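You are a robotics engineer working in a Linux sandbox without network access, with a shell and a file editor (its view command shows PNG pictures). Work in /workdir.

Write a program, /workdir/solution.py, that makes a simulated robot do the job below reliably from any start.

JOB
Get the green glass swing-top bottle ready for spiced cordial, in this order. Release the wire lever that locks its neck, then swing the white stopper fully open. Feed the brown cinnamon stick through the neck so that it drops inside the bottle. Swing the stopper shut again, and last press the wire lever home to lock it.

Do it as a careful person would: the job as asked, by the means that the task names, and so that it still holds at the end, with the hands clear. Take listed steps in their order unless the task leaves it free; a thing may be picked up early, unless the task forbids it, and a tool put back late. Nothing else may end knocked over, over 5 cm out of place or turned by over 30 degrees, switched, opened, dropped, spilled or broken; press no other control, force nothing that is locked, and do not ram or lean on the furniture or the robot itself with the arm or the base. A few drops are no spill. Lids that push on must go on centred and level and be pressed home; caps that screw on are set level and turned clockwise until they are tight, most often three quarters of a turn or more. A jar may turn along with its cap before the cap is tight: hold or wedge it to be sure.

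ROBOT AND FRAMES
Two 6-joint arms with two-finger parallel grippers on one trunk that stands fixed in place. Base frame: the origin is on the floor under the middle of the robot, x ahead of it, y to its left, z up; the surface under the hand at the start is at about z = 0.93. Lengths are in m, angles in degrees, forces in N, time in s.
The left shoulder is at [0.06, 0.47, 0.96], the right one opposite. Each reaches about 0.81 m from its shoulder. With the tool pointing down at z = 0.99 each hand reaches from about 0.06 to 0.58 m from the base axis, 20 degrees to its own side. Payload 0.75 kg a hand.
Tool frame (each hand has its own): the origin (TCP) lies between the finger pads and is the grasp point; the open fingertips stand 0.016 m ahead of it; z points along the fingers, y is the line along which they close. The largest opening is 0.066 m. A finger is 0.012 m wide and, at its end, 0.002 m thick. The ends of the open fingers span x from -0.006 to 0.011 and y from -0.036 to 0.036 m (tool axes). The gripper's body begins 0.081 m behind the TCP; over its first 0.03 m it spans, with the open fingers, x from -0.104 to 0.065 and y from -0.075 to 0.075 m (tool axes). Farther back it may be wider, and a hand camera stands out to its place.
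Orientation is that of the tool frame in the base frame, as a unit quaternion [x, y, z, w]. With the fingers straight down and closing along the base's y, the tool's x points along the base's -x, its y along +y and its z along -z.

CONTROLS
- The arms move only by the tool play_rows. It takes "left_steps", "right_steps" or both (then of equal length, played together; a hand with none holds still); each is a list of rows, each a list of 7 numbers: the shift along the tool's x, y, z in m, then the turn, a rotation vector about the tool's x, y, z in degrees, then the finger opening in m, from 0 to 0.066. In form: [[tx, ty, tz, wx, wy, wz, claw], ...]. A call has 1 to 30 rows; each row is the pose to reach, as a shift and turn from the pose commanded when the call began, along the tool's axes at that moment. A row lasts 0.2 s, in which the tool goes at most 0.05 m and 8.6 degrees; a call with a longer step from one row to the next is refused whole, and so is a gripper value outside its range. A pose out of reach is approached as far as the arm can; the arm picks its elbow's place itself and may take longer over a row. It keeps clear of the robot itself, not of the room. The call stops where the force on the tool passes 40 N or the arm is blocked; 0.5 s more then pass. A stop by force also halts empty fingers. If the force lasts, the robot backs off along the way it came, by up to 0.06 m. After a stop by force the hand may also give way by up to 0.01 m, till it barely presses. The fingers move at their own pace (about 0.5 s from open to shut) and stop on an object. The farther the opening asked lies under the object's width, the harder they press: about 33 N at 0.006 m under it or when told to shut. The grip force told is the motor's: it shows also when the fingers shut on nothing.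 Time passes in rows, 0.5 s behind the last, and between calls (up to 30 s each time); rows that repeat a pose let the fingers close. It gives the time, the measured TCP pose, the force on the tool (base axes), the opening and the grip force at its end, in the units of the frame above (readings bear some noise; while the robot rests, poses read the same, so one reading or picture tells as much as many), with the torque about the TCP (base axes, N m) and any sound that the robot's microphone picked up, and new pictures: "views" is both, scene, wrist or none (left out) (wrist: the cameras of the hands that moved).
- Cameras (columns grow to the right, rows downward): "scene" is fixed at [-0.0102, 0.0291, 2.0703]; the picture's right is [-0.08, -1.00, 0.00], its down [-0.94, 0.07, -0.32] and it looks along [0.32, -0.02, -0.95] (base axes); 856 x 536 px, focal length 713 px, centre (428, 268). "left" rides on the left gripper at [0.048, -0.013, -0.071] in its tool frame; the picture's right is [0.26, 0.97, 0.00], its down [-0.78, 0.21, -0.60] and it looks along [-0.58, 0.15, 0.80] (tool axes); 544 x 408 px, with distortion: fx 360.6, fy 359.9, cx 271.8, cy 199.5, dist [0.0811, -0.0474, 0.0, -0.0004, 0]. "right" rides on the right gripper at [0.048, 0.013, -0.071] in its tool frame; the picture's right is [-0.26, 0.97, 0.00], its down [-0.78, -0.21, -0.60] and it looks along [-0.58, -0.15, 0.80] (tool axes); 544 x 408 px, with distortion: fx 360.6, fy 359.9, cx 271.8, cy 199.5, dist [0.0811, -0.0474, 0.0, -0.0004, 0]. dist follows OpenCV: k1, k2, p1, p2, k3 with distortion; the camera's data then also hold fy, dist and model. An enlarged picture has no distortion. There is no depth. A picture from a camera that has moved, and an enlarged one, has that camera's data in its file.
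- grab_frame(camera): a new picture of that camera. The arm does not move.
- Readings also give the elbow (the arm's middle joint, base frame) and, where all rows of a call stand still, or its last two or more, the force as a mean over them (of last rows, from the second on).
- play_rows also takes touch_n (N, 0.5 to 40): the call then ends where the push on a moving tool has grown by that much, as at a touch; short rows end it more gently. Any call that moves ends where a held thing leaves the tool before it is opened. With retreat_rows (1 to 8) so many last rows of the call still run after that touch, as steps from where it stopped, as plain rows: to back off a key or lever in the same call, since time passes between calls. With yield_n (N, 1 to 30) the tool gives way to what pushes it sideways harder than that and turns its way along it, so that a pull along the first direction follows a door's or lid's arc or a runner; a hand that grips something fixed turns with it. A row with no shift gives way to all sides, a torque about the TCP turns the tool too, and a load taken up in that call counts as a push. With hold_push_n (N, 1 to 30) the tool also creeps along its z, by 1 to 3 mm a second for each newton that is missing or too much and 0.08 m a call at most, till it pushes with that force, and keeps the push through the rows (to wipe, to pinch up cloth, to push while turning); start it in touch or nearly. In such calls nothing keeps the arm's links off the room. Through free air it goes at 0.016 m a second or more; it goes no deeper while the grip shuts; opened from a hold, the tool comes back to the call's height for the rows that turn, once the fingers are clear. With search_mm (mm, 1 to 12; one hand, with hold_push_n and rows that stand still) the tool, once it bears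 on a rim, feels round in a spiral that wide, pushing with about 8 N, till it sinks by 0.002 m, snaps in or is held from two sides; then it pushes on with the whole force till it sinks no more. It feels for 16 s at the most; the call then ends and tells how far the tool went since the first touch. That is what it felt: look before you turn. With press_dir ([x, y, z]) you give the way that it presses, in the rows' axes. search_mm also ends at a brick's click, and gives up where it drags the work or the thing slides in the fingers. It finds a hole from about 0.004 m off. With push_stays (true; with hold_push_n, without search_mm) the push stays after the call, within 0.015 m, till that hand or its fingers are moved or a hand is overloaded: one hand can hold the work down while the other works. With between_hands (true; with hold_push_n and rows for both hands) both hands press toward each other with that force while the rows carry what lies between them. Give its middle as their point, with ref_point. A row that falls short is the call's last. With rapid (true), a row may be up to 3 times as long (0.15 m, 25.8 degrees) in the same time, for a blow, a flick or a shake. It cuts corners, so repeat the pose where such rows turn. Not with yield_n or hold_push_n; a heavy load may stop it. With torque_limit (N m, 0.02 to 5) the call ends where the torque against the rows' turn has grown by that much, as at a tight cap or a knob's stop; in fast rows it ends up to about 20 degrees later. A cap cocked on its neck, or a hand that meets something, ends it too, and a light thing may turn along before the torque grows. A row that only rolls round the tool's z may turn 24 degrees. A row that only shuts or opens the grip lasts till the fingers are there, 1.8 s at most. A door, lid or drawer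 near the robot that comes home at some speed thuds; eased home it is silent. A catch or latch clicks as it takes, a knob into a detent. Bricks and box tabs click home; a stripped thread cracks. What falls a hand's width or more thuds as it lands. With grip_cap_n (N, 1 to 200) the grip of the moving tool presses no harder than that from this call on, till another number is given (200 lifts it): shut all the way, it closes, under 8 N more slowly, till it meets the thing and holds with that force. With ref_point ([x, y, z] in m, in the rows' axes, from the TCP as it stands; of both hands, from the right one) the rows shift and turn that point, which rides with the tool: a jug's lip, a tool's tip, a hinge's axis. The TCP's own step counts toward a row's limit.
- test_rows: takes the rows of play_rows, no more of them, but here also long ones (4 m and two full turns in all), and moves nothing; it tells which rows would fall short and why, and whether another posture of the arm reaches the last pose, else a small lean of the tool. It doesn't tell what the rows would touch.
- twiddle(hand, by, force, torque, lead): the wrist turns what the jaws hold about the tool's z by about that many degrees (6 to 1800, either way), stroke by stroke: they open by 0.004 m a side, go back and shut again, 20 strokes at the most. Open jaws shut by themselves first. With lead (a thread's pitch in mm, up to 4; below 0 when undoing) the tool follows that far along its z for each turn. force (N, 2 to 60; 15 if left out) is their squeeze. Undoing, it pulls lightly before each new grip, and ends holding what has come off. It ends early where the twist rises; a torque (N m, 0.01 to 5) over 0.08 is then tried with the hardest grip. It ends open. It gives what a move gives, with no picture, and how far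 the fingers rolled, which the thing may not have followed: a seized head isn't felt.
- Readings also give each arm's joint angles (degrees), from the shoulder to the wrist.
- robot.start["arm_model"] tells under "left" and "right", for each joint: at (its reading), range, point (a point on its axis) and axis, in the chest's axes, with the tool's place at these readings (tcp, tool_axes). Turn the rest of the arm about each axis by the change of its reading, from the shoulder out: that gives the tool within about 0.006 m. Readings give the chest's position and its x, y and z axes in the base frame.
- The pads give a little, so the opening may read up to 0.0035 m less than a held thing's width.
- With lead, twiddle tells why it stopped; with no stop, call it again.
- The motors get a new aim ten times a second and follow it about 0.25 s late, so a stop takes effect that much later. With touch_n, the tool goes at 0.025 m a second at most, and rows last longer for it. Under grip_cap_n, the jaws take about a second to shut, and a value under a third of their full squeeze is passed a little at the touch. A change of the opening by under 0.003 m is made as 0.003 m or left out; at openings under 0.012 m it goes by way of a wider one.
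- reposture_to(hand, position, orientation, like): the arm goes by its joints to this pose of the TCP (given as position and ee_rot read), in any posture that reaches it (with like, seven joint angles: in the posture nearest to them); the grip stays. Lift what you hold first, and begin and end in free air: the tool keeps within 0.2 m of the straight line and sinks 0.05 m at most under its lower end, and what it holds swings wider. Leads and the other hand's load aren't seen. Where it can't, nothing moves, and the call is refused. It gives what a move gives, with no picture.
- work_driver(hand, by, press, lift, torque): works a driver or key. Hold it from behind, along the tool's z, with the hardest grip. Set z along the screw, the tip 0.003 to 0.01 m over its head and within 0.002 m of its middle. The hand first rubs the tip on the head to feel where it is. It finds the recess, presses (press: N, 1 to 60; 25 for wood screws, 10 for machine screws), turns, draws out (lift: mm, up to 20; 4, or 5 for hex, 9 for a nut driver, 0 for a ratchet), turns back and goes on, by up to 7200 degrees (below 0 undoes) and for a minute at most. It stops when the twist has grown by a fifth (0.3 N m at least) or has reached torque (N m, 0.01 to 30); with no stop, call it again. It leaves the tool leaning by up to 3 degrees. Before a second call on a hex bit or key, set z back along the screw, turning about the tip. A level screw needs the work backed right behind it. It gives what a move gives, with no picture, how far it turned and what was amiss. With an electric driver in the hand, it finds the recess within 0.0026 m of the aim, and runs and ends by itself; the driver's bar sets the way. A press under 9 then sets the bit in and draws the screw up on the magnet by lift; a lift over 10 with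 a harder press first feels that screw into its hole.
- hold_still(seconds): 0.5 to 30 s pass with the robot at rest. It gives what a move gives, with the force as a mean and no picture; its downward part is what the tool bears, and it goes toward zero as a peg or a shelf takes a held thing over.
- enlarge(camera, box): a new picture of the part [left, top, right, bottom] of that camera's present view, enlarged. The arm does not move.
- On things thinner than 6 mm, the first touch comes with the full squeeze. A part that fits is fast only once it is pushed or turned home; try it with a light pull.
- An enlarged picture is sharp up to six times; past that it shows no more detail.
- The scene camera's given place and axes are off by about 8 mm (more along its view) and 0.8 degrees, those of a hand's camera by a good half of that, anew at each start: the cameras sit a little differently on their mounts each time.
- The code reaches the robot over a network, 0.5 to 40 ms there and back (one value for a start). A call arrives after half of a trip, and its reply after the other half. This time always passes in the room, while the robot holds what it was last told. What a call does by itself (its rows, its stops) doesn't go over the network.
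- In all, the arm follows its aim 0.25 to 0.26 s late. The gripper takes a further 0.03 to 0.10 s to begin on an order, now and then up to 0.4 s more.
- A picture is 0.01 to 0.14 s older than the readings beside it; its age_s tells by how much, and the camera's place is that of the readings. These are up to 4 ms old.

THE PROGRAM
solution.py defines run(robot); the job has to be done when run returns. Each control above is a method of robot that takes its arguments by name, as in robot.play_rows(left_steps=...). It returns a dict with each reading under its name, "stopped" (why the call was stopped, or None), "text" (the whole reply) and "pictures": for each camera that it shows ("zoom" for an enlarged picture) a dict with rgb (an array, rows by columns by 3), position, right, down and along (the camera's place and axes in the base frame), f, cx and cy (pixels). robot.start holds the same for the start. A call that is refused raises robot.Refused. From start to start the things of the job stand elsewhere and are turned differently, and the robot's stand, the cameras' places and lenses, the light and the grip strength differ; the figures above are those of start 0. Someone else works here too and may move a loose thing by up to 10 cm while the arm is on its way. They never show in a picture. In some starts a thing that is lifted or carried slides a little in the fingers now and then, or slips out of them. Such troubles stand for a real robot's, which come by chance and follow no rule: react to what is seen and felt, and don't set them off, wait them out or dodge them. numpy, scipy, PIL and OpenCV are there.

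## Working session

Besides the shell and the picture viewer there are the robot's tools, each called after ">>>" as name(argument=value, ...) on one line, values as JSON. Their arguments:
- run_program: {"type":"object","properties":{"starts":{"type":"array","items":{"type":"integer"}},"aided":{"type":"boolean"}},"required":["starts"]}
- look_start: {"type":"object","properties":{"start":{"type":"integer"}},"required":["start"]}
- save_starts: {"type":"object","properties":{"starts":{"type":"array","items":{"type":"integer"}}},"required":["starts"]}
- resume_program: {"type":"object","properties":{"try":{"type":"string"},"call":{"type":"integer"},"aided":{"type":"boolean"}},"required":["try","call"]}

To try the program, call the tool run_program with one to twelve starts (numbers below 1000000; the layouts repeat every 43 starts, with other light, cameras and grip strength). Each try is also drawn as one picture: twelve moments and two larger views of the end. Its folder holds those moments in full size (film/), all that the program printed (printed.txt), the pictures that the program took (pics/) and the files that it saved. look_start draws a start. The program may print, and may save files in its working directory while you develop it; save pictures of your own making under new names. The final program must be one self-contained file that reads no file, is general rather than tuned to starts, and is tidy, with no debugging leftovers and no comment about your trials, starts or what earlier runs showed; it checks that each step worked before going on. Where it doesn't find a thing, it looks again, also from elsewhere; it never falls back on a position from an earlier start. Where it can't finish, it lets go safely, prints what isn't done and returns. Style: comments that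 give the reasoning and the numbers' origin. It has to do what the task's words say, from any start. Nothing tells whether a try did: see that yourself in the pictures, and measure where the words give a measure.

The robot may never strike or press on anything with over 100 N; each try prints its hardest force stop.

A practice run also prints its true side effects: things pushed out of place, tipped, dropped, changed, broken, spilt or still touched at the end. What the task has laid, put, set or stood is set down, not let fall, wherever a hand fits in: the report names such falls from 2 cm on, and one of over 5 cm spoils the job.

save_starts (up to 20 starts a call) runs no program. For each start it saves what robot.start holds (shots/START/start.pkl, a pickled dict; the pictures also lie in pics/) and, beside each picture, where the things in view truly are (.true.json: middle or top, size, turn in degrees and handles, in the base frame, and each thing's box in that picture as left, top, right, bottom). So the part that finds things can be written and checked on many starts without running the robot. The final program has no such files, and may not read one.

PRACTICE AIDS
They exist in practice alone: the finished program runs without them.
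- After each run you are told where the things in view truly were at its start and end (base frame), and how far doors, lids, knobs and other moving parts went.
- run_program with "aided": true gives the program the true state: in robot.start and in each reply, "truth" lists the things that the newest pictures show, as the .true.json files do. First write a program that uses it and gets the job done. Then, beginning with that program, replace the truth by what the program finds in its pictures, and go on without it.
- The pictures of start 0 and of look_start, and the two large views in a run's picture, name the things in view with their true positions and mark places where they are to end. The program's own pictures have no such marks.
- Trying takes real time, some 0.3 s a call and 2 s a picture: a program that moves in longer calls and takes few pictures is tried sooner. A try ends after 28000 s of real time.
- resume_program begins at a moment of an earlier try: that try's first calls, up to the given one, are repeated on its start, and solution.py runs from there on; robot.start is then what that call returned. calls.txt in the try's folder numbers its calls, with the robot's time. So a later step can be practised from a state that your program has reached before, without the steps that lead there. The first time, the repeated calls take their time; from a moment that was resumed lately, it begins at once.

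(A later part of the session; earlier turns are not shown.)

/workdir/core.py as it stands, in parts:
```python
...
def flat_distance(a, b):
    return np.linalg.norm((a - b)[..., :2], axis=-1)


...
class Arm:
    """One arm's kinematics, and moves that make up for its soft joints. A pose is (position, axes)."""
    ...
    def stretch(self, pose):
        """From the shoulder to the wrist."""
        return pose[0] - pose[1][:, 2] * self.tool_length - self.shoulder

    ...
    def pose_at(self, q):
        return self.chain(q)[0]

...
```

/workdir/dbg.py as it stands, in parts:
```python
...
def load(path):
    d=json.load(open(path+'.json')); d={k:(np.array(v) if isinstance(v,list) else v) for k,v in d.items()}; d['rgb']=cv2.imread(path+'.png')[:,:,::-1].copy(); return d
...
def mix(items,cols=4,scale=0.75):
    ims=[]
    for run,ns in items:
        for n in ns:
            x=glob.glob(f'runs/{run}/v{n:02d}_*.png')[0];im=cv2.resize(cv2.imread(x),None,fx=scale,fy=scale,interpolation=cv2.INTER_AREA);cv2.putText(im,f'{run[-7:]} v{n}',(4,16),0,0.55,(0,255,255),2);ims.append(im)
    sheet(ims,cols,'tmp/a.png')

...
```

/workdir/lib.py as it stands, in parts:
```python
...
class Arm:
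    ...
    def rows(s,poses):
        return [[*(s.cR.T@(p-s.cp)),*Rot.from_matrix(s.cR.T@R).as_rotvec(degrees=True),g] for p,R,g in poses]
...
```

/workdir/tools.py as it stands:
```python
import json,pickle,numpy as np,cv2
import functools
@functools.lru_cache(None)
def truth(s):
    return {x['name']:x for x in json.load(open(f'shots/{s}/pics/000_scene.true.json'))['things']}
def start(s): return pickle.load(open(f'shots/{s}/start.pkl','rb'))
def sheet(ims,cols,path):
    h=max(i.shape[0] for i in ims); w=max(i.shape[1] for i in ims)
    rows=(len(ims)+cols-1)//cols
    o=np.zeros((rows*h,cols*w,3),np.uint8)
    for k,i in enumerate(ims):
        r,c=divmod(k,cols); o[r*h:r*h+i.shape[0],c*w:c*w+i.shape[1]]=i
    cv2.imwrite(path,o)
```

```bash
cd /workdir && cat src/5_poses.py
```

```text
# ---------------------------------------------------------------- where the hands go

# The body (68 mm) is wider than the jaws, so the bottle is held by its shoulder, below the lever.
HOLD_DEPTH, HOLD_POINT, HOLD_GAP = 65 * MM, np.array([2.8, 0.0, 4.0]) * MM, 53 * MM
# The shoulder's width grows by so much for each millimetre down: if the bottle slides, the jaws' gap tells.
TAPER = 0.63
# Where it is narrower than this, a finger may be under the lever.
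LEAST_HOLD_GAP = 44 * MM
# Headings of the fingers, counted from the lever's side. The two hands come from opposite sides: the
# stopper is taken along its hinge; the lever and the mouth from a little more in front, clear of the glass.
HOLD_SIDE, STOPPER_SIDE, FEED_SIDE, LEVER_SIDE = -45.0, 90.0, 125.0, 125.0
# The lever is worked with one corner of the lower finger, jaws open so that the camera sees past them.
FINGER_CORNER = np.array([-2.2, 33.0, 16.0]) * MM
# Its way (x, z in the bottle's axes): in between the glass and the lever's bar, then up just inside the
# bar's arc (which ends at z = -6), and on past that by the centimetre that the arm trails under its drag.
LEVER_LIFT = np.array([[21.5, -47], [22, -41], [24.5, -36], [27, -28], [28, -18], [28, 6]]) * MM
# Where the axis of a stick that was picked off the counter passes between the pads.
PINCH = np.array([2.8, 0.0, 13.0]) * MM
# A hand's camera looks across the fingers; drawn back, the hand keeps its aim in view by shifting so much along x.
SIGHT_SLOPE = 0.4
# Where both arms reach the bottle best, if the counter's edge and the stick allow it.
BEST_PLACE = np.array([0.40, 0.02, MOUTH_Z])
# What is set down keeps this far from the edge: its own half, and what the camera and the arm may be off.
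EDGE_MARGIN = 0.065
# A way to get at the stick; led is the stick (or where one would lie between the fingers) with its leading end ahead.
Pick = collections.namedtuple("Pick", "cost led tilt lean how")


def stand_places(edge):
    """The places to choose from for the bottle, best first."""
    nearest = max(edge + EDGE_MARGIN, BEST_PLACE[0] - 0.02)
    places = [np.array([x, y, MOUTH_Z]) for x in np.arange(nearest, 0.53, 0.02) for y in np.arange(-0.08, 0.17, 0.02)]
    return sorted(places, key=lambda place: flat_distance(place, BEST_PLACE))


def hold_pose(hand, origin, azimuth, back=0.0):
    """Level fingers round the bottle's shoulder, or drawn back and a little up from there."""
    R = tool_axes(azimuth, 0)
    return hand.pose_for(origin - UP * (HOLD_DEPTH - 0.2 * back) - R[:, 2] * back, R, HOLD_POINT)


def hold_range(hand, origin):
    """The least and greatest heading in which the hand can lift a bottle there, keeping to its own side."""
    for reach in np.arange(LADEN_REACH, FULL_REACH, 0.0125):
        headings = [a for a in np.arange(-20.0, 101.0, 2.5) * hand.inward
                    if all(hand.posture(hold_pose(hand, origin, a, back), WRIST_UP, reach) is not None for back in (0, 0.07))]
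        if headings:
            return np.array([min(headings), max(headings)])
    return None


def hold_standoff(hand, origin):
    """From where to come at a bottle: straight from the shoulder if it can be, and from far enough
    to clear it even if it has been moved by 10 cm."""
    straight = heading(origin - hand.shoulder)
    for back, swivel in itertools.product((0.16, 0.12, 0.08), (0, 10, 20, 30, 40)):
        pose = hold_pose(hand, origin, straight - swivel * hand.inward, back)
        q = hand.posture(pose, WRIST_UP, FULL_REACH)
        if q is not None and q[5] < -10:
            return pose
    raise Trouble("the bottle is out of reach")


def standoff(hand, pose, back):
    """Where to look from, so far back from pose(bottle, back); farther round the bottle if that is out of reach."""
    for swivel in (0, -10, 10, -20, 20, -30):
        p, R = pose(hand.bottle.moved(spin=turn(UP, swivel)), back)
        # Within 2 cm of the aim there is no room for the shift.
        p = p + R[:, 0] * SIGHT_SLOPE * (back - 0.02)
        q = hand.posture((p, R), WRIST_UP, FULL_REACH - 0.01)
        if q is not None and hand.allows(q, 5):
            return p, R
    raise Trouble("the bottle's neck is out of reach")


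def lever_pose(hand, bottle, x, z, back=0.0):
    R = bottle.axes @ tool_axes(LEVER_SIDE, 0, -90)
    return hand.pose_for(bottle.at([x, -2 * MM, z]) - R[:, 2] * back, R, FINGER_CORNER)


def press_pose(hand, bottle, angle, down=0.0, back=0.0):
    """The finger's underside on the lever's bar: its corner 5 mm inside it, its top face 8 mm above."""
    x, _, z = swung(LEVER_WIRE[2], LEVER_HINGE, angle)
    return lever_pose(hand, bottle, x - 5 * MM, z + 8 * MM - down, back)


def stopper_pose(hand, bottle, angle, side=STOPPER_SIDE, back=0.0):
    """The fingertips on the cap's front and back, between the legs of its bail and 6 mm past its middle."""
    R = bottle.axes @ turn(HINGE_AXIS, angle) @ tool_axes(side, 0)
    return hand.pose_for(bottle.at(swung(UP * 8 * MM, STOPPER_HINGE, angle)) + R[:, 2] * (6 * MM - back), R)


def stopper_side(hand, bottle):
    """Along the hinge, or as little aside from it as lets the wrist roll the stopper open short of its own stop."""
    for side in STOPPER_SIDE - np.array([0, 6, 12, 18]):
        q = hand.posture(stopper_pose(hand, bottle, STOPPER_OPEN + 5, side), WRIST_UP, FULL_REACH)
        if q is not None and hand.allows(q, 8):
            return side
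    return STOPPER_SIDE


def pinch_offset(tilt):
    """How far from its middle the stick is pinched, toward the end that goes in first.

    That leaves 29 mm standing out, as much as the camera sees; or more, if the tilt
    means that the fingers will point upward and so have their thick part near the lip."""
    return (6 + 0.25 * tilt) * MM


def pick_pose(hand, stick, tilt, lean, up=0.0):
    """The fingertips on the counter astride the stick, the camera on the side of its leading end.

    The hand tilts along the stick and leans across it; raised, it also draws back to keep it in view."""
    ahead = level(stick.facing)
    R = turn(ahead, lean) @ tool_axes(stick.facing + 180, 90 + tilt)
    spot, away = stick.origin + ahead * pinch_offset(tilt) - UP * STICK_HALF[2], R @ [SIGHT_SLOPE, 0, -1]
    return hand.pose_for(spot + away * up / away[2], R)


def as_picked(tilt):
    """The stick in the tool's axes, as pick_pose means to get it."""
    axes = tool_axes(180, 90 + tilt).T
    return HeldStick(PINCH - axes[:, 0] * pinch_offset(tilt), axes)


def stick_out(held):
    return float((held.origin - PINCH) @ held.axes[:, 0] + STICK_HALF[0])


def feed_pose(hand, bottle, held, side, height, back=0.0, aside=0.0):
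    """The held stick upright on the neck's axis with the pinch at that height, or back and aside from there."""
    R = tool_axes(side, 0)
    R = bottle.axes @ onto(R @ held.axes[:, 0], -UP) @ R
    pinch = held.at([STICK_HALF[0] - stick_out(held), 0, 0])
    return hand.pose_for(bottle.at(UP * height) - R[:, 2] * back - R[:, 1] * aside, R, pinch)


def feed_side(hand, bottle, held):
    """The side from which the hand gets over the mouth without its wrist going straight; None if none."""
    for side in np.arange(FEED_SIDE, 80, -10):
        postures = [hand.posture(feed_pose(hand, bottle, held, side, 0.035, back), WRIST_DOWN, reach)
                    for back, reach in ((0.0, FULL_REACH - 0.01), (0.16, EASY_REACH))]
        if all(q is not None and q[5] > 20 for q in postures):
            return side
    return None


def work_facing(left, right, place):
    """How to turn a bottle at that place for the work; None if the arms can't do it all there.

    Turned too far one way, the lever is out of reach; the other way, the wrist cannot roll the stopper open.
    The right hand is midway with its fingers some 42 degrees inward at the lever. The bottle may end 8 off."""
    for inward in (42, 38, 34, 30):
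        facing = heading(place - right.shoulder) + inward - LEVER_SIDE
        less, more = (Bottle(place, turn(UP, facing + error)) for error in (-8, 8))
        poses = [press_pose(right, more, 70), stopper_pose(right, less, 0), stopper_pose(right, less, 135)]
        if (all(right.posture(pose, WRIST_UP, EASY_REACH + 0.015) is not None for pose in poses)
                and left.posture(hold_pose(left, place, facing + HOLD_SIDE), WRIST_UP) is not None):
            return facing
    return None


# The fingers and the gripper's body as boxes in the tool's axes, from the robot's description.
HAND_BOXES = np.array([[[-0.03, -0.05, -0.08], [0.03, 0.05, 0.016]], [[-0.104, -0.075, -0.24], [0.065, 0.075, -0.08]]])


def clearance(right, pose, bottle):
    """How far the right hand and forearm at pose keep from the bottle and the left hand that holds it."""
    # Balls: up the bottle, round its lever and open stopper, and along the left hand.
    back = -level(bottle.facing + HOLD_SIDE)
    centres = [bottle.origin - UP * z for z in (0.0, 0.06, 0.12, 0.18)]
    centres += [bottle.origin - UP * HOLD_DEPTH + back * d for d in (0.05, 0.12, 0.2)]
    radii = np.array([0.05, 0.045, 0.04, 0.04, 0.06, 0.095, 0.09])
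    local = ((centres - pose[0]) @ pose[1])[:, None]
    to_hand = np.linalg.norm(local - np.clip(local, HAND_BOXES[:, 0], HAND_BOXES[:, 1]), axis=-1).min(1) - radii
    # The arm swings in from the right, so the bottle has to be to the left of it or beyond its wrist.
    wrist = right.stretch(pose)
    beyond, beside, _ = (bottle.origin - right.shoulder - wrist) @ turn(UP, heading(wrist))
    return min(to_hand.min(), max(beyond, beside) - 0.1)


def reaches_down(right, led, tilt, lean, reach):
    """The posture for that pick, if the arm has room to come down to it and keeps its wrist bent."""
    q, above = (right.posture(pick_pose(right, led, tilt, lean, up), WRIST_DOWN, most)
                for up, most in ((0.0, reach), (0.07, FULL_REACH)))
    return q if q is not None and above is not None and q[5] > 20 else None


def pick_choices(right, stick):
    """The ways to take the stick for feeding, best first. Leaning more, the upper finger would miss it."""
    choices = []
    for led in (stick, stick.moved(spin=turn(UP, 180))):
        for tilt, lean in itertools.product(range(-12, 19, 6), range(-12, 13, 6)):
            q = reaches_down(right, led, tilt, lean, EASY_REACH)
            if q is not None:
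                # Upright is best; the wrist should also end up near the roll in which it will feed (-100).
                choices.append(Pick((tilt / 12) ** 2 + (lean / 9) ** 2 + ((q[6] + 60) / 150) ** 2, led, tilt, lean, "lift"))
    return sorted(choices, key=lambda pick: pick.cost)


def fetch_choices(right, stick):
    """The ways to draw a far stick nearer, best first: pinched, or raked by open fingers set down behind it.

    Tilted by more than 45 degrees, the camera would meet the counter."""
    choices = []
    for spin in (0, 90, 180, 270):
        turned, how = stick.moved(spin=turn(UP, spin)), "rake" if spin % 180 else "drag"
        if abs(wrap(turned.facing - heading(right.shoulder - stick.origin))) < 55:
            for tilt, lean in itertools.product(range(-45, 1, 5), (0,) if how == "rake" else (-12, 0, 12)):
                led = turned.moved(-turned.axes[:, 0] * (pinch_offset(tilt) + 0.025)) if how == "rake" else turned
                for strain, reach in enumerate((EASY_REACH, EASY_REACH + 0.015, FULL_REACH)):
                    if reaches_down(right, led, tilt, lean, reach) is not None:
                        choices.append(Pick(4 * strain + (tilt / 25) ** 2 + (lean / 9) ** 2, led, tilt, lean, how))
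    return sorted(choices, key=lambda pick: pick.cost)


def stick_choices(right, stick):
    return pick_choices(right, stick) or fetch_choices(right, stick)


def best_pick(right, choices, bottle, margin):
    """The first choice that keeps clear of the bottle and from which the stick can be fed."""
    for pick in choices:
        if (all(clearance(right, pick_pose(right, *pick[1:4], up), bottle) > margin for up in (0.0, 0.07))
                and (pick.how != "lift" or feed_side(right, bottle, as_picked(pick.tilt)) is not None)):
            return pick
    return None


def work_stand(left, right, stick, places):
    """Where and how the bottle should stand for the work, leaving room to pick up the stick."""
    choices = stick_choices(right, stick)
    for margin in (0.05, 0.03):
        least, stand = np.inf, None
        for place in places:
            cost = flat_distance(place, BEST_PLACE) / 0.04
            facing = work_facing(left, right, place) if cost < least else None
            if facing is not None:
                bottle = Bottle(place, turn(UP, facing))
                pick = best_pick(right, choices, bottle, margin)
                if pick is not None and cost + pick.cost < least:
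                    least, stand = cost + pick.cost, bottle
        if stand is not None:
            return stand
    raise Trouble("the stick lies where the right hand cannot get at it")
```

```bash
cd /workdir && for s in 91 105; do echo == $s; cut -c1-170 runs/030_start$s/log.txt | grep -v "^#[0-9]* [a-z_]*$" | grep -B5 -A6 TROUBLE; done; echo == 14;  cut -c1-170 runs/030_start14/log.txt | grep -v "^#[0-9]* [a-z_]*$" | grep -B4 -A4 TROUBLE; head -3 runs/030_start91/moves.txt
```

```text
== 91
#55 v22 d [0 0 0] [ 394   35 1129] tilt [-0.2  0.3] psi -24 L-0 S-1 =0.42 |  L-0 S-0 [ 406   46 1032] y-21 t0
#65 v23 d [22 10  5] [ 416   45 1134] tilt [-1.5  0.9] psi -23 L2 S-1 =0.64 |  L-0 S-0 [ 406   47 1033] y-21 t0
#68 v24 d [-3  4  0] [ 414   49 1138] tilt [-0.4 -0. ] psi -24 L2 S-0 =0.58 |  L-0 S0 [ 406   47 1033] y-21 t0
#73 v25 d [-1 -1 -1] [ 414   48 1137] tilt [-0.3 -0.3] psi -24 L1 S-1 =0.58 |  L-0 S-0 [ 406   47 1033] y-21 t0
#80 v26 d [0 2 0] [ 413   50 1137] tilt [0.4 0.6] psi -23 L2 S0 =0.57 |  L-0 S-0 [ 406   48 1033] y-20 t1
#80 TROUBLE release_lever the lever did not come up
#92 v27 d [ 5 -2 -3] [ 418   48 1134] tilt [-1.1  1.4] psi -22 L4 S0 =0.58 |  L-0 S-0 [ 406   49 1033] y-19 t1
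#94 v28 d [-4  4  0] [ 414   52 1139] tilt [-0.2 -0.5] psi -22 L2 S0 =0.58 |  L0 S-0 [ 406   49 1033] y-19 t1
#99 v29 d [ 0 -2 -2] [ 414   51 1137] tilt [-0.3 -0.4] psi -23 L2 S0 =0.56 |  L0 S-0 [ 406   49 1033] y-19 t1
#103 v30 d [-1  1  2] [ 413   52 1138] tilt [ 1.8 -1.8] psi -22 L63 S-0 =0.61 |  L60 S-0 [ 405   48 1033] y-19 t1
#103 swing_stopper 130.0
#107 v31 d [-2 -3 -3] [ 411   48 1132] tilt [-0.9  3.7] psi -18 L61 S-0 =0.52 |  L60 S-0 [ 405   48 1033] y-19 t1
--
#228 v60 d [ 0  1 -1] [ 396   29 1147] tilt [-0.7 -0.2] psi -21 L-1 S-0 =0.42 |  L-0 S-0 [ 404   47 1032] y-19 t0
#229 carry left 2.446 [0.468 0.014 1.124] -93.063
#231 v61 d [-1 -1 -1] [ 397   26 1150] tilt [ 0.  -1.1] psi -21 L-0 S-1 =0.42 |  L-0 S-0 [ 404   46 1037] y-19 t1
#231    base [-0.  3.] gap 0.0514 dz 3 hand 4
#232 STOP stopped in row 5 (left hand): the held thing left the tool; the commanded pose is now the measured one 
#232 TROUBLE carry the left arm was stopped: stopped in row 5 (left hand): the held thing left the tool; the commanded pose is now the measured one
#237 v62 d [ 5 -2 -2] [ 396   31 1146] tilt [-0.4  0.3] psi -21 L0 S-1 =0.46 |  L-0 S-0 [ 405   48 1033] y-18 t0
#237    base [ 3. -1.] gap 0.0364 dz -1 hand 25
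#240 v63 d [-2  0  0] [ 396   30 1145] tilt [-0.3 -0.1] psi -21 L1 S-0 =0.47 |  L-0 S-0 [ 405   48 1032] y-18 t0
#240 stroke left 3.001 [0.468 0.014 1.124] -94.135
#240 take_hold left 3.001
#244 v64 d [ 0  0 -1] [ 397   29 1145] tilt [-0.3  0.2] psi -20 L1 S-1 =0.42 |  L-0 S-0 [ 405   48 1032] y-18 t0
== 105
#85 v31 d [ 1  1 -1] [ 430   73 1135] tilt [-0.2 -0.5] psi -37 L-1 S-1 =0.40 |  L-0 S-0 [ 445   79 1032] y-35 t0
#92 v32 d [13 -7 19] [ 444   66 1154] tilt [ 2.3 -2.1] psi -36 L3 S0 =0.61 |  L-0 S-0 [ 445   80 1033] y-35 t0
#94 v33 d [-1  1 -1] [ 442   69 1147] tilt [-0.1  0.5] psi -36 L2 S-0 =0.63 |  L-0 S-0 [ 445   80 1033] y-35 t0
#99 v34 d [ 0  1 -1] [ 442   70 1147] tilt [ 0.  -0.1] psi -36 L2 S0 =0.61 |  L-0 S-0 [ 444   80 1033] y-34 t0
#106 v35 d [-2  2  0] [ 440   72 1147] tilt [-0.3  0.4] psi -35 L1 S-1 =0.61 |  L-0 S-0 [ 444   80 1033] y-34 t1
#106 TROUBLE release_lever the lever did not come up
#115 v36 d [ 0 -1  8] [ 441   70 1156] tilt [ 3.1 -4.8] psi -36 L3 S-1 =0.63 |  L-0 S0 [ 444   81 1033] y-34 t0
#119 v37 d [ 2 -1  2] [ 442   71 1143] tilt [-1.6  4.1] psi -35 L-0 S-1 =0.60 |  L-0 S-0 [ 444   81 1033] y-34 t0
#124 v38 d [-2  2 -2] [ 440   72 1148] tilt [ 0.4 -0.3] psi -35 L1 S-1 =0.62 |  L-0 S-0 [ 444   81 1033] y-34 t0
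#129 v39 d [-4  3  2] [ 437   75 1149] tilt [ 0.  -0.3] psi -34 L61 S-1 =0.63 |  L60 S0 [ 443   79 1034] y-34 t3
#129 swing_stopper 130.0
#131 v40 d [ 7 -4 -3] [ 444   71 1146] tilt [-0.7  0.4] psi -36 L61 S-0 =0.59 |  L60 S-0 [ 443   79 1034] y-34 t3
== 14
#76 v21 d [1 2 0] [ 516   80 1139] tilt [0.7 0.9] psi -39 L60 S0 =0.62 |  L60 S-0 [ 514   79 1033] y-37 t2
#76 swing_stopper 130.0
#78 v22 d [-4 -1 -4] [ 512   80 1136] tilt [0.6 1.6] psi -34 L61 S-0 =0.60 |  L60 S-0 [ 514   79 1033] y-37 t2
#81 v23 d [1 0 0] [ 513   79 1138] tilt [-0.1 -0.3] psi -35 L61 S-0 =0.59 |  L60 S-0 [ 513   79 1033] y-37 t2
#87 TROUBLE swing_stopper the fingers did not get the stopper
#87 TROUBLE open_stopper the fingers did not get the stopper
#93 swing_stopper 130.0
#100 v24 d [-2 -3 -4] [ 511   76 1133] tilt [-0.7  2. ] psi -35 L59 S-0 =0.56 |  L58 S-0 [ 513   79 1033] y-37 t1
#102 v25 d [0 1 0] [ 512   76 1136] tilt [0.1 0.1] psi -35 L59 S-0 =0.58 |  L58 S-0 [ 513   79 1033] y-37 t1
#107 v26 d [1 1 0] [ 512   77 1136] tilt [-0.1 -0.1] psi -35 L59 S-0 =0.58 |  L58 S-0 [ 513   79 1033] y-37 t1
--
#204 heard  thud
#208 v47 d [1 1 0] [ 512   77 1135] tilt [0.5 0.6] psi -35 L53 S1 =0.59 |  L50 S-0 [ 512   79 1033] y-37 t0
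#211 v48 d [4 2 3] [ 516   79 1139] tilt [-1.7 -0.8] psi -38 L50 S-2 =0.65 |  L50 S-0 [ 512   79 1033] y-37 t0
#215 v49 d [ 0 -1  0] [ 516   78 1138] tilt [-1.   0.3] psi -39 L51 S0 =0.62 |  L50 S-0 [ 512   79 1033] y-37 t0
#215 TROUBLE lock_lever the right arm cannot reach that far
#225 v50 d [ 2  1 -2] [ 517   79 1136] tilt [-0.5 -0.8] psi -42 L52 S-1 =0.62 |  L50 S-0 [ 512   79 1033] y-38 t0
#228 v51 d [-1 -2  1] [ 516   77 1135] tilt [-0.3  1. ] psi -37 L51 S-1 =0.63 |  L50 S-0 [ 512   79 1033] y-38 t0
#233 v52 d [0 2 0] [ 516   79 1137] tilt [-0.2 -0.4] psi -37 L51 S0 =0.59 |  L50 S-0 [ 512   79 1033] y-38 t0
#233 TROUBLE lock_lever the right arm cannot reach that far
#244 v53 d [10  4 13] [ 526   83 1150] tilt [-0.8 -1. ] psi -38 L51 S-1 =0.63 |  L50 S-0 [ 513   79 1032] y-38 t0
#245 v54 d [0 0 0] [ 526   83 1150] tilt [-0.9 -1. ] psi -38 L51 S-1 =0.61 |  L50 S-0 [ 513   79 1032] y-38 t0
#252 v55 d [-49 -27  12] [ 477   56 1148] tilt [-4.6 -3.2] psi -41 L51 S0 =0.52 |  L50 S-0 [ 513   79 1032] y-38 t0
#252 bring left  [0.442 0.05  1.136]
#5 l p=[0.2946 0.3838 1.0525] e=[-0.6 -0.6  2.3] gap=0.066 q=[ 20. -21.   0. 113.   0.  88.   0.] sag=[ 0.1  0.3  0.  -0.1  0.  -0.1  0.2] {'step': 0.04, 'swing': 8.0}
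#7 l p=[0.3619 0.1457 1.1   ] e=[-0.7  0.2 -6.4] gap=0.066 q=[ 47. -13.   0. 136.   0. -32.   0.] sag=[0.1 0.7 0.  0.4 0.1 0.1 0.1] {'step': 0.04, 'swing': 8.0}
#8 l p=[0.3613 0.1457 1.1032] e=[-1.3  0.2 -3.1] gap=0.066 q=[ 47. -13.  -0. 136.   0. -32.  -0.] sag=[ 0.1  0.7  0.   0.7  0.1  0.2 -0.1] {}
```

```bash
cd /workdir && grep -E "^#(7[0-9]|80|9[5-9]|10[0-3]) " runs/030_start91/moves.txt | cut -c1-190; echo; grep -E "^#(9[6-9]|10[0-6]|12[0-9]) " runs/030_start105/moves.txt | cut -c1-190; python - <<'E'
from dbg import *
mix([('030_start91',[25,26,29,30]),('030_start105',[34,35,38,39])],4,0.7)
E
```

```text
#70 r p=[0.4434 0.0025 1.1215] e=[ 1.3  1.5 -2.7] gap=0.066 q=[ 33.  31.  -0.  70. -87. -67. -13.] sag=[ 0.   2.  -0.   0.2 -0.3  0.2 -0.1] {}
#71 r p=[0.4415 0.001  1.1216] e=[-0.6 -0.  -2.6] gap=0.066 q=[ 33.  31.  -0.  70. -87. -68. -13.] sag=[-0.   2.1 -0.   0.2 -0.4 -0.  -0.1] {}
#72 r p=[0.4419 0.0008 1.1229] e=[-0.2 -0.2 -1.3] gap=0.066 q=[ 33.  31.  -0.  70. -87. -68. -13.] sag=[-0.   2.2 -0.   0.3 -0.5 -0.2 -0. ] {}
#74 r p=[0.4383 0.0168 1.1325] e=[ 0.8 -5.2  9.7] gap=0.066 q=[ 35.  32.  -0.  67. -86. -65. -13.] sag=[-0.4  1.4 -0.   0.7 -0.4 -0.   0. ] {'step': 0.006}
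#75 r p=[0.4393 0.0178 1.1322] e=[ 1.8 -4.2  9.4] gap=0.0655 q=[ 35.  32.  -0.  67. -86. -65. -13.] sag=[-0.7  0.6 -0.   1.   0.1  0.1 -0.2] {'step': 0.006}
#76 r p=[0.441  0.0191 1.1322] e=[ 3.5 -2.9  9.4] gap=0.0651 q=[ 35.  33.   0.  66. -87. -66. -12.] sag=[-1.1  0.5 -0.   0.2  0.  -0.1  0.2] {'step': 0.006}
#77 r p=[0.4411 0.0195 1.1317] e=[ 3.6 -2.5  8.9] gap=0.0643 q=[ 35.  33.   0.  66. -85. -66. -13.] sag=[-1.4  0.3 -0.  -0.2  0.8 -0.1 -0.2] {'step': 0.006}
#78 r p=[0.4346 0.0283 1.1631] e=[ -8.9   9.  -12.7] gap=0.066 q=[ 36.  33.   0.  58. -92. -66.  -1.] sag=[-1.4  0.3 -0.  -0.2  0.8 -0.1 -0.2] {'step': 0.003, 'free': False}
#79 r p=[ 0.442  -0.0039  1.1282] e=[ -8.   11.2 -23.6] gap=0.066 q=[ 33.  32.  -0.  67. -90. -70.  -9.] sag=[-0.6  1.1  0.   0.4  0.  -0.1 -0.3] {'step': 0.008}
#95 r p=[0.4422 0.0053 1.1253] e=[-1.3 -0.2  1.1] gap=0.066 q=[ 33.  33.  -0.  66. -88. -69. -11.] sag=[-0.   1.8  0.   0.5 -0.4 -0.1  0. ] {}
#96 r p=[0.4421 0.0053 1.1259] e=[-1.4 -0.2  1.7] gap=0.066 q=[ 33.  33.  -0.  66. -88. -69. -11.] sag=[ 0.   1.4  0.   1.  -0.3  0.2 -0.3] {}
#97 r p=[0.4425 0.005  1.1309] e=[-1.  -0.5  6.7] gap=0.066 q=[ 33.  33.   0.  65. -88. -70. -11.] sag=[ 0.   1.1  0.   0.5 -0.5  0.1 -0.1] {}
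#98 r p=[0.4432 0.0047 1.1263] e=[-0.3 -0.8  2.1] gap=0.066 q=[ 33.  33.   0.  66. -87. -69. -11.] sag=[-0.   0.9  0.   0.8 -0.2  0.1 -0.3] {}
#100 r p=[0.4389 0.026  1.122 ] e=[ 0.5  0.6 -0.4] gap=0.066 q=[ 35.  35.   0.  63. -88. -67. -10.] sag=[-0.   1.2  0.   0.2 -0.5 -0.1  0.3] {'step': 0.006}
#101 r p=[0.4457 0.0237 1.1636] e=[  1.3   0.8 -11.8] gap=0.066 q=[ 35.  36.  -0.  54. -92. -68.  -0.] sag=[-0.   1.2  0.   0.2 -0.5 -0.1  0.3] {'step': 0.003, 'free': False}
#102 r p=[ 0.4538 -0.009   1.1435] e=[ 1.8  2.3 -7.9] gap=0.066 q=[ 31.  33.   0.  63. -89. -71.  -7.] sag=[ 0.1  1.8  0.   0.2 -0.6  0.   0.1] {'step': 0.008}

#96 r p=[0.4621 0.0165 1.1302] e=[ 2.2  0.2 -3.2] gap=0.066 q=[ 36.  30.  -0.  73. -79. -55. -14.] sag=[-0.2  1.8  0.  -0.1 -0.4 -0.3  0.2] {}
#97 r p=[0.4607 0.0175 1.1265] e=[ 0.8  1.2 -6.9] gap=0.066 q=[ 36.  29.   0.  74. -79. -55. -15.] sag=[-0.1  2.1  0.   0.2 -0.3 -0.2 -0. ] {}
#98 r p=[0.4586 0.0158 1.1351] e=[-1.3 -0.5  1.7] gap=0.066 q=[ 36.  29.   0.  74. -79. -55. -14.] sag=[-0.1  1.8  0.   0.4 -0.4 -0.1  0.1] {}
#100 r p=[0.4601 0.0355 1.1418] e=[ 0.2 -4.   9.2] gap=0.066 q=[ 38.  31.  -0.  69. -80. -52. -13.] sag=[-0.4  1.1  0.   0.4 -0.7 -0.1  0.2] {'step': 0.006}
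#101 r p=[0.4623 0.0368 1.1417] e=[ 2.4 -2.7  9.1] gap=0.0651 q=[ 38.  31.   0.  69. -79. -52. -13.] sag=[-0.6  0.7  0.   0.2 -0.3  0.   0.2] {'step': 0.006}
#102 r p=[0.4623 0.0368 1.1409] e=[ 2.4 -2.7  8.3] gap=0.0639 q=[ 38.  32.   0.  69. -78. -52. -13.] sag=[-0.8  0.4  0.   0.1  0.5  0.  -0.3] {'step': 0.006}
#103 r p=[0.4617 0.0367 1.1404] e=[ 1.8 -2.8  7.8] gap=0.0632 q=[ 38.  31.   0.  69. -78. -52. -13.] sag=[-1.   0.   0.   0.1  1.3 -0.1 -0.5] {'step': 0.006}
#104 r p=[0.4595 0.0429 1.173 ] e=[ -5.7   7.2 -12.6] gap=0.066 q=[ 38.  31.  -0.  61. -88. -51.  -1.] sag=[-1.   0.   0.   0.1  1.3 -0.1 -0.5] {'step': 0.003, 'free': False}
#105 r p=[0.4615 0.0115 1.1352] e=[ -3.2  10.8 -26.4] gap=0.066 q=[ 35.  29.   0.  72. -84. -56.  -9.] sag=[-0.2  0.8  0.   0.1  0.5  0.1 -0. ] {'step': 0.008}
#120 r p=[0.4616 0.0158 1.1403] e=[ 0.3 -1.8  4.3] gap=0.066 q=[ 35.  29.  -0.  71. -81. -56. -13.] sag=[-0.1  1.4 -0.   0.2 -0.3 -0.  -0.3] {}
#121 r p=[0.461  0.0182 1.1373] e=[-0.3  0.6  1.3] gap=0.066 q=[ 36.  30.  -0.  71. -81. -56. -13.] sag=[-0.   1.4 -0.   0.1 -0.2 -0.  -0.3] {}
#122 r p=[0.4611 0.0175 1.1313] e=[-0.2 -0.1 -4.7] gap=0.066 q=[ 36.  30.   0.  72. -82. -55. -12.] sag=[ 0.   1.4 -0.   0.5 -0.4  0.2 -0.2] {}
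#123 r p=[0.461  0.0174 1.1389] e=[-0.3 -0.2  2.9] gap=0.066 q=[ 36.  30.   0.  71. -81. -56. -12.] sag=[-0.   1.4 -0.   0.2 -0.5 -0.1 -0. ] {}
#125 r p=[0.459  0.0412 1.1341] e=[-0.2 -0.7  1. ] gap=0.066 q=[ 38.  32.  -0.  67. -81. -53. -11.] sag=[-0.   1.1 -0.   0.5 -0.3  0.2 -0.3] {'step': 0.006}
#126 r p=[0.4593 0.0422 1.1332] e=[0.1 0.3 0.1] gap=0.066 q=[ 38.  33.  -0.  67. -81. -53. -11.] sag=[ 0.   1.1 -0.   0.4 -0.4  0.2 -0.1] {'step': 0.006}
#127 r p=[0.4631 0.0407 1.1762] e=[-1.4  2.5 -9.9] gap=0.066 q=[ 37.  33.  -0.  58. -90. -53.   2.] sag=[ 0.   1.1 -0.   0.4 -0.4  0.2 -0.1] {'step': 0.003, 'free': False}
#128 r p=[0.4671 0.0056 1.1546] e=[ 2.4  2.4 -7.5] gap=0.066 q=[ 34.  29.  -0.  69. -84. -57.  -7.] sag=[ 0.   1.9 -0.  -0.1 -0.7  0.1  0.3] {'step': 0.008}
```

View /workdir/tmp/a.png

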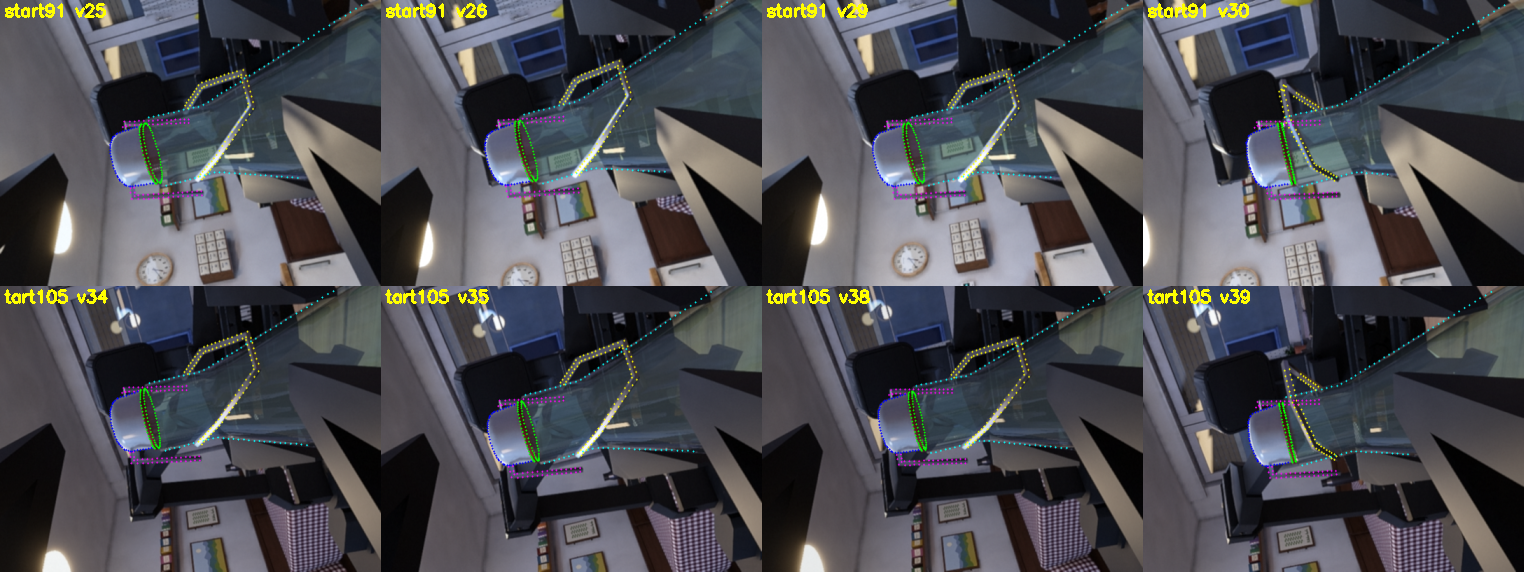

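```bash
cd /workdir && sed -n 60,100p dbg.py | cut -c1-200; cat t20.py | head -30
```

```text
            if self.queue:
                n,rep=self.queue.pop(0)
                if not self.queue: sys.stdout=self.out;print('-- live from call',self.n+2)
                if n!=name: sys.stdout=self.out;raise SystemExit(f'tape mismatch {n} {name} {self.n}')
            else: rep=getattr(self.r,name)(**kw)
            self.n+=1;pickle.dump((name,rep),self.f);self.f.flush()
            if rep.get('truth'): self.last_truth=rep['truth']
            if rep.get('stopped') or rep.get('heard'): log('STOP' if rep.get('stopped') else 'heard',rep.get('stopped') or '',rep.get('heard') or '')
            return rep
        return call
def log(*a):
    open('log.txt','a').write(' '.join(str(x) for x in (f'#{TAPE[0].n}',*a))+'\n')
def note(view,n,guess,extra=()):
    T=TAPE[0];t=things(T.last_truth)
    pickle.dump((view,guess,extra,t,n),open(f'look{CNT[0]+1:02d}.pkl','wb'))
    save(cv2.resize(draw(view,n),(544,408 if view.size[0]==544 else 340)),'b' if n.hinges else 's')
    log(f'v{CNT[0]}','d',((n.origin-guess.origin)*1000).round().astype(int),bs(n),'|',tr(T.last_truth,1) if n.hinges else tr({'things':[t['cinnamon stick']]}) if 'cinnamon stick' in t else '')
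def hook():
    best=core.best_fit;last={};depth=[0]
    def wrap_fit(name):
        f=getattr(core,name)
        def g(v,b,*a,**k):
            depth[0]+=1
            try: n=f(v,b,*a,**k)
            finally: depth[0]-=1
            if last.get('group') is None: note(v,n,b,(a,k))
            else: last['group'].append((n,v,b,(a,k)))
            return n
        setattr(core,name,g)
    wrap_fit('fit_bottle');wrap_fit('fit_stick')
    def grouped(name):
        f=getattr(Job,name)
        def g(self,*a,**k):
            last['group']=G=[];r=None
            try:
                r=f(self,*a,**k);return r
            finally:
                last['group']=None
                for kind in (Bottle,Stick):
                    H=[x for x in G if isinstance(x[0],kind)]
                    if H and not (name=='sight_from_above' and kind is Bottle and G[0][0].score>0.3):
from dbg import *
import re
class R: pass
for d in sorted(glob.glob('runs/%s_start*'%sys.argv[1])):
    T=tape(d[5:]+'/../'+d[5:]);L=open(d+'/log.txt').read().split('\n')
    r=R();r.start=T[0];arms={n:Arm(r,n) for n in('left','right')}
    for i,line in enumerate(L):
        m=re.match(r'#(\d+) carry (\w+) (\S+) \[.*\] (\S+)',line)
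        if not m: continue
        n,h,grip,spin=int(m[1]),m[2],float(m[3]),float(m[4]);a=arms[h]
        nx=next(l for l in L[i+1:] if re.match(r'#\d+ v\d+ d',l));k=int(nx.split()[0][1:]);dv=np.array(re.search(r'd \[(.*?)\]',nx)[1].split(),float)
        reps=[x[1] for x in T[n:k] if x[0]=='play_rows'];held=[x for x in reps if x[h+'_finger_gap']<0.062]
        a.read(held[0]);p0,R0=a.p,a.R;a.read(held[-1]);p1,R1=a.p,a.R
        az=heading(R1[:,2]);tb=lambda k:things(T[k][1].get('truth')).get('apple bottle')
        b0=next(tb(j) for j in range(n,0,-1) if tb(j));b1=tb(k)
        tm=(np.array(b1['centre'])-b0['centre'])*1000-((p1+R1@HOLD_POINT)-(p0+R0@HOLD_POINT))*1000 if b1 else np.zeros(3)
        print(d[-7:],f"#{n:3d} F{held[0][h+'_finger_force']:.0f} gap {held[0][h+'_finger_gap']*1e3:.1f}>{held[-1][h+'_finger_gap']*1e3:.1f} way(along) {(p1-p0)@level(az)*1e3:4.0f} spin {wrap(az-heading(R0[:,2])):4.0f} seen {(dv@turn(UP,az))[:2].round()} true {(tm@turn(UP,az))[:2].round()} pitch {rise(R0[:,2]):.1f}>{rise(R1[:,2]):.1f} max {max(rise(Rotation.from_quat(x[h+'_ee_rot']).as_matrix()[:,2]) for x in held):.1f}",'STOP' if any(x['stopped'] for x in held) else '')
```

```bash
cd /workdir && cat > t25.py <<'E'
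import re,glob,numpy as np,sys
np.set_printoptions(precision=2,suppress=True,linewidth=160)
pat=re.compile(r'#(\d+) (\w) p=\[(.*?)\] e=\[(.*?)\] gap=(\S+) q=\[(.*?)\] sag=\[(.*?)\] (.*)')
ALL=[]
for d in sorted(glob.glob('runs/030_start*')+glob.glob('runs/029_start*')):
    last={};rows=[]
    for l in open(d+'/moves.txt'):
        m=pat.match(l)
        if not m: continue
        h=m[2];p,e,q,s=(np.array(m[i].split(),float) for i in (3,4,6,7));free="'free': False" not in m[8]
        if h in last and free and int(m[1])-last[h][2]<=3:
            q0,s0,_=last[h];err=(s-s0)/0.8
            sh=np.array([0.06,0.47 if h=='l' else -0.47,0.96]);r=np.linalg.norm((p-sh)[:2])
            rows.append([h=='r',r,*(q-q0),*(s0+err),*err])
        last[h]=(q,s,int(m[1]))
    R=np.array(rows);ALL.append(R);o=d[5:].ljust(14)
    for hand in (0,1):
        X=R[(R[:,0]==hand)&(np.abs(R[:,3])>=2)&(np.abs(R[:,3])<15)&(np.abs(R[:,17])<0.99)&(R[:,1]>0.45)]
        up,dn=X[X[:,3]<0],X[X[:,3]>0]
        o+=f" | {'lr'[hand]} up {np.median(up[:,10]):5.2f} ({len(up):2d}, r{np.median(up[:,1]):.2f}) down {np.median(dn[:,10]):5.2f} ({len(dn):2d}, r{np.median(dn[:,1]):.2f})"
    print(o)
R=np.vstack(ALL)
for j in (0,1,3,4,5,6):
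  print('joint',j)
  for lo in np.arange(0.25,0.75,0.1):
    X=R[(np.abs(R[:,2+j])>=2)&(np.abs(R[:,2+j])<15)&(R[:,1]>lo)&(R[:,1]<lo+0.1)]
    up,dn=X[X[:,2+j]<0][:,9+j],X[X[:,2+j]>0][:,9+j]
    if len(up)>5 and len(dn)>5: print(f'  r {lo:.2f}: neg {np.median(up):5.2f} sd {up.std():.2f} n{len(up)}  pos {np.median(dn):5.2f} sd {dn.std():.2f} n{len(dn)}')
E
python t25.py
```

```text
029_start0     | l up  2.59 ( 6, r0.56) down  1.00 (19, r0.56) | r up  1.52 (11, r0.54) down  0.91 ( 8, r0.56)
029_start14    | l up  2.45 ( 3, r0.58) down  0.95 (15, r0.57) | r up  1.85 (13, r0.64) down  1.05 (15, r0.69)
029_start20    | l up  2.00 ( 2, r0.51) down  1.01 ( 8, r0.53) | r up  1.59 (10, r0.54) down  0.78 ( 6, r0.55)
029_start21    | l up  2.50 ( 9, r0.58) down  1.02 (19, r0.56) | r up  1.50 (10, r0.54) down  0.85 ( 8, r0.57)
029_start25    | l up  2.40 ( 3, r0.55) down  0.93 (10, r0.54) | r up  1.52 (12, r0.55) down  0.73 ( 7, r0.57)
029_start28    | l up  2.38 ( 7, r0.57) down  1.15 (19, r0.56) | r up  1.40 (15, r0.54) down  0.80 ( 9, r0.56)
029_start30    | l up  2.40 ( 8, r0.56) down  1.00 (13, r0.56) | r up  1.41 (12, r0.54) down  0.97 ( 9, r0.56)
029_start33    | l up  2.08 ( 4, r0.52) down  0.93 ( 7, r0.52) | r up  1.31 (10, r0.54) down  0.90 ( 7, r0.55)
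029_start34    | l up  2.25 ( 5, r0.58) down  0.93 (14, r0.56) | r up  1.76 (12, r0.56) down  0.82 ( 6, r0.57)
029_start35    | l up  2.38 ( 9, r0.56) down  1.07 (20, r0.55) | r up  1.50 (11, r0.55) down  0.79 ( 6, r0.56)
029_start36    | l up  1.49 ( 6, r0.47) down  0.99 (16, r0.52) | r up  2.70 ( 3, r0.63) down  0.97 (10, r0.63)
029_start5     | l up  2.56 ( 4, r0.58) down  1.00 (11, r0.54) | r up  1.69 (10, r0.57) down  0.93 ( 5, r0.59)
030_start101   | l up  1.70 ( 3, r0.54) down  0.78 (11, r0.54) | r up  1.20 (11, r0.51) down  0.95 ( 9, r0.52)
030_start102   | l up  1.42 ( 7, r0.54) down  0.65 (17, r0.52) | r up  1.75 (13, r0.61) down  0.98 (13, r0.64)
030_start104   | l up  2.55 ( 6, r0.57) down  1.30 (11, r0.57) | r up  1.78 (11, r0.59) down  0.98 (11, r0.63)
030_start105   | l up  2.56 ( 8, r0.56) down  0.97 (15, r0.55) | r up  1.80 ( 9, r0.60) down  0.91 (14, r0.63)
030_start14    | l up  2.19 ( 4, r0.58) down  1.02 (15, r0.57) | r up  1.70 (11, r0.64) down  1.12 (17, r0.68)
030_start36    | l up   nan ( 0, rnan) down  0.86 ( 4, r0.53) | r up  1.58 (19, r0.59) down  1.10 (25, r0.62)
030_start57    | l up  2.40 ( 4, r0.57) down  1.01 (14, r0.55) | r up  1.83 (11, r0.64) down  1.14 (12, r0.67)
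030_start60    | l up  2.58 ( 6, r0.62) down  1.12 (19, r0.60) | r up  1.60 (11, r0.55) down  0.99 (12, r0.58)
030_start79    | l up   nan ( 0, rnan) down  0.88 ( 6, r0.53) | r up  1.72 (19, r0.60) down  1.02 (30, r0.61)
030_start80    | l up  2.58 ( 9, r0.60) down  0.96 (22, r0.59) | r up  1.75 (12, r0.59) down  1.00 (13, r0.60)
030_start91    | l up  1.95 ( 4, r0.58) down  0.85 (12, r0.55) | r up  1.70 (13, r0.58) down  1.00 ( 7, r0.60)
030_start98    | l up  1.90 ( 7, r0.53) down  1.05 (16, r0.53) | r up  1.68 ( 9, r0.57) down  0.90 ( 9, r0.60)
joint 0
  r 0.35: neg -0.02 sd 0.29 n49  pos -0.04 sd 0.19 n30
  r 0.45: neg  0.04 sd 0.14 n128  pos -0.02 sd 0.13 n132
  r 0.55: neg  0.08 sd 0.11 n239  pos -0.05 sd 0.13 n361
  r 0.65: neg  0.02 sd 0.07 n12  pos -0.02 sd 0.10 n41
joint 1
  r 0.35: neg  0.85 sd 0.47 n35  pos  0.72 sd 0.13 n39
  r 0.45: neg  1.42 sd 0.42 n129  pos  0.88 sd 0.23 n223
  r 0.55: neg  1.88 sd 0.49 n281  pos  1.02 sd 0.27 n349
  r 0.65: neg  1.94 sd 0.34 n20  pos  1.12 sd 0.34 n55
joint 3
  r 0.35: neg  0.54 sd 0.17 n56  pos  0.30 sd 0.21 n34
  r 0.45: neg  0.57 sd 0.21 n210  pos  0.31 sd 0.22 n142
  r 0.55: neg  0.60 sd 0.28 n412  pos  0.38 sd 0.27 n260
  r 0.65: neg  0.82 sd 0.41 n52  pos  0.23 sd 0.36 n18
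joint 4
  r 0.35: neg -0.23 sd 0.37 n47  pos  0.07 sd 0.37 n21
  r 0.45: neg -0.23 sd 0.52 n109  pos -0.20 sd 0.46 n100
  r 0.55: neg -0.10 sd 0.50 n183  pos -0.18 sd 0.52 n236
  r 0.65: neg -0.17 sd 0.56 n40  pos -0.10 sd 0.65 n41
joint 5
  r 0.35: neg  0.15 sd 0.35 n55  pos  0.00 sd 0.29 n15
  r 0.45: neg  0.19 sd 0.31 n108  pos  0.00 sd 0.28 n170
  r 0.55: neg  0.18 sd 0.29 n224  pos  0.08 sd 0.26 n354
  r 0.65: neg  0.20 sd 0.29 n33  pos  0.04 sd 0.27 n44
joint 6
  r 0.35: neg  0.03 sd 0.37 n15  pos  0.17 sd 0.37 n27
  r 0.45: neg -0.02 sd 0.41 n101  pos -0.08 sd 0.44 n111
  r 0.55: neg  0.00 sd 0.38 n240  pos -0.12 sd 0.40 n237
  r 0.65: neg  0.09 sd 0.50 n40  pos -0.20 sd 0.61 n43
numpy/_core/fromnumeric.py:3860: RuntimeWarning: Mean of empty slice.
  return _methods._mean(a, axis=axis, dtype=dtype,
numpy/_core/_methods.py:144: RuntimeWarning: invalid value encountered in scalar divide
  ret = ret.dtype.type(ret / rcount)
```

```bash
cd /workdir && cat > t26.py <<'E'
from dbg import *
import re
class Rb: pass
pat=re.compile(r'#(\d+) (\w) p=\[(.*?)\] e=\[(.*?)\] gap=(\S+) q=\[(.*?)\] sag=\[(.*?)\] (.*)')
r=Rb();r.start=pickle.load(open('shots/0/start.pkl','rb'));arms={n[0]:Arm(r,n) for n in('left','right')}
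rows=[]
for d in sorted(sum((glob.glob(f'runs/{n}_start*') for n in sys.argv[1:]),[])):
    last={}
    for l in open(d+'/moves.txt'):
        m=pat.match(l)
        if not m: continue
        h=m[2];p,e,q,s=(np.array(m[i].split(),float) for i in (3,4,6,7));free="'free': False" not in m[8];gap=float(m[5])
        if h in last and free and int(m[1])-last[h][2]<=3 and not 0.04<gap<0.06:
            q0,s0,_=last[h];err=(s-s0)/0.8;a=arms[h]
            pose=a.pose_at(q);w=np.linalg.norm(a.stretch(pose)[:2]);t=flat_distance(pose[0],a.shoulder)
            rows.append([w,t,*(q-q0),*(s0+err),*err,e[2]])
        last[h]=(q,s,int(m[1]))
R=np.array(rows)
for j in (1,3):
  for name,c,edges in (('wrist',0,np.arange(0.2,0.62,0.05)),('tcp',1,np.arange(0.3,0.72,0.05))):
    print('joint',j,name)
    for lo in edges:
        X=R[(np.abs(R[:,2+j])>=2)&(np.abs(R[:,2+j])<15)&(R[:,c]>lo)&(R[:,c]<lo+0.05)]
        up,dn=X[X[:,2+j]<0][:,9+j],X[X[:,2+j]>0][:,9+j]
        if len(up)>5 and len(dn)>5: print(f'  r {lo+0.025:.3f}: neg {np.median(up):5.2f} sd {up.std():.2f} n{len(up):3d}  pos {np.median(dn):5.2f} sd {dn.std():.2f} n{len(dn):3d}  extra friction {(np.median(up)-np.median(dn))/2:.2f} sag {(np.median(up)+np.median(dn))/2:.2f}')
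print('rms z error of free moves',np.sqrt(np.mean(R[:,-1]**2)),np.percentile(np.abs(R[:,-1]),[50,90,99]),len(R))
E
python t26.py 029 030
```

```text
joint 1 wrist
  r 0.225: neg  0.57 sd 0.20 n 39  pos  0.60 sd 0.17 n145  extra friction -0.01 sag 0.59
  r 0.275: neg  0.95 sd 0.19 n  9  pos  0.80 sd 0.11 n 47  extra friction 0.07 sag 0.88
  r 0.325: neg  1.28 sd 0.27 n 38  pos  0.85 sd 0.12 n 67  extra friction 0.21 sag 1.06
  r 0.375: neg  1.47 sd 0.27 n 49  pos  0.90 sd 0.20 n117  extra friction 0.29 sag 1.19
  r 0.425: neg  1.59 sd 0.18 n 70  pos  1.00 sd 0.17 n109  extra friction 0.29 sag 1.29
  r 0.475: neg  1.80 sd 0.35 n 84  pos  1.00 sd 0.20 n 97  extra friction 0.40 sag 1.40
  r 0.525: neg  1.95 sd 0.30 n 36  pos  1.00 sd 0.28 n 42  extra friction 0.48 sag 1.48
joint 1 tcp
  r 0.425: neg  1.01 sd 0.42 n 20  pos  0.72 sd 0.11 n 34  extra friction 0.14 sag 0.87
  r 0.475: neg  1.27 sd 0.29 n 23  pos  0.80 sd 0.16 n 62  extra friction 0.24 sag 1.04
  r 0.525: neg  1.40 sd 0.35 n 67  pos  0.90 sd 0.19 n135  extra friction 0.25 sag 1.15
  r 0.575: neg  1.62 sd 0.34 n115  pos  0.94 sd 0.18 n156  extra friction 0.34 sag 1.28
  r 0.625: neg  1.82 sd 0.27 n 50  pos  1.02 sd 0.18 n 87  extra friction 0.40 sag 1.42
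  r 0.675: neg  1.92 sd 0.20 n 15  pos  1.09 sd 0.32 n 40  extra friction 0.42 sag 1.51
joint 3 wrist
  r 0.225: neg  0.57 sd 0.16 n 41  pos  0.30 sd 0.19 n 25  extra friction 0.14 sag 0.44
  r 0.275: neg  0.51 sd 0.11 n 30  pos  0.29 sd 0.19 n 20  extra friction 0.11 sag 0.40
  r 0.325: neg  0.61 sd 0.18 n 68  pos  0.26 sd 0.15 n 44  extra friction 0.18 sag 0.44
  r 0.375: neg  0.53 sd 0.19 n129  pos  0.25 sd 0.19 n 40  extra friction 0.14 sag 0.39
  r 0.425: neg  0.53 sd 0.23 n114  pos  0.31 sd 0.24 n 70  extra friction 0.11 sag 0.42
  r 0.475: neg  0.52 sd 0.28 n142  pos  0.25 sd 0.32 n 76  extra friction 0.14 sag 0.39
  r 0.525: neg  0.62 sd 0.44 n 45  pos  0.38 sd 0.40 n 36  extra friction 0.12 sag 0.50
joint 3 tcp
  r 0.425: neg  0.57 sd 0.17 n 46  pos  0.31 sd 0.21 n 28  extra friction 0.13 sag 0.44
  r 0.475: neg  0.53 sd 0.15 n 49  pos  0.28 sd 0.22 n 34  extra friction 0.12 sag 0.40
  r 0.525: neg  0.57 sd 0.22 n131  pos  0.28 sd 0.23 n 76  extra friction 0.15 sag 0.42
  r 0.575: neg  0.53 sd 0.23 n197  pos  0.30 sd 0.27 n 99  extra friction 0.11 sag 0.41
  r 0.625: neg  0.55 sd 0.30 n106  pos  0.28 sd 0.31 n 57  extra friction 0.14 sag 0.41
  r 0.675: neg  0.67 sd 0.46 n 33  pos  0.20 sd 0.34 n 11  extra friction 0.24 sag 0.44
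rms z error of free moves 3.511623759457806 [1.6 6.  9.9] 2451
```

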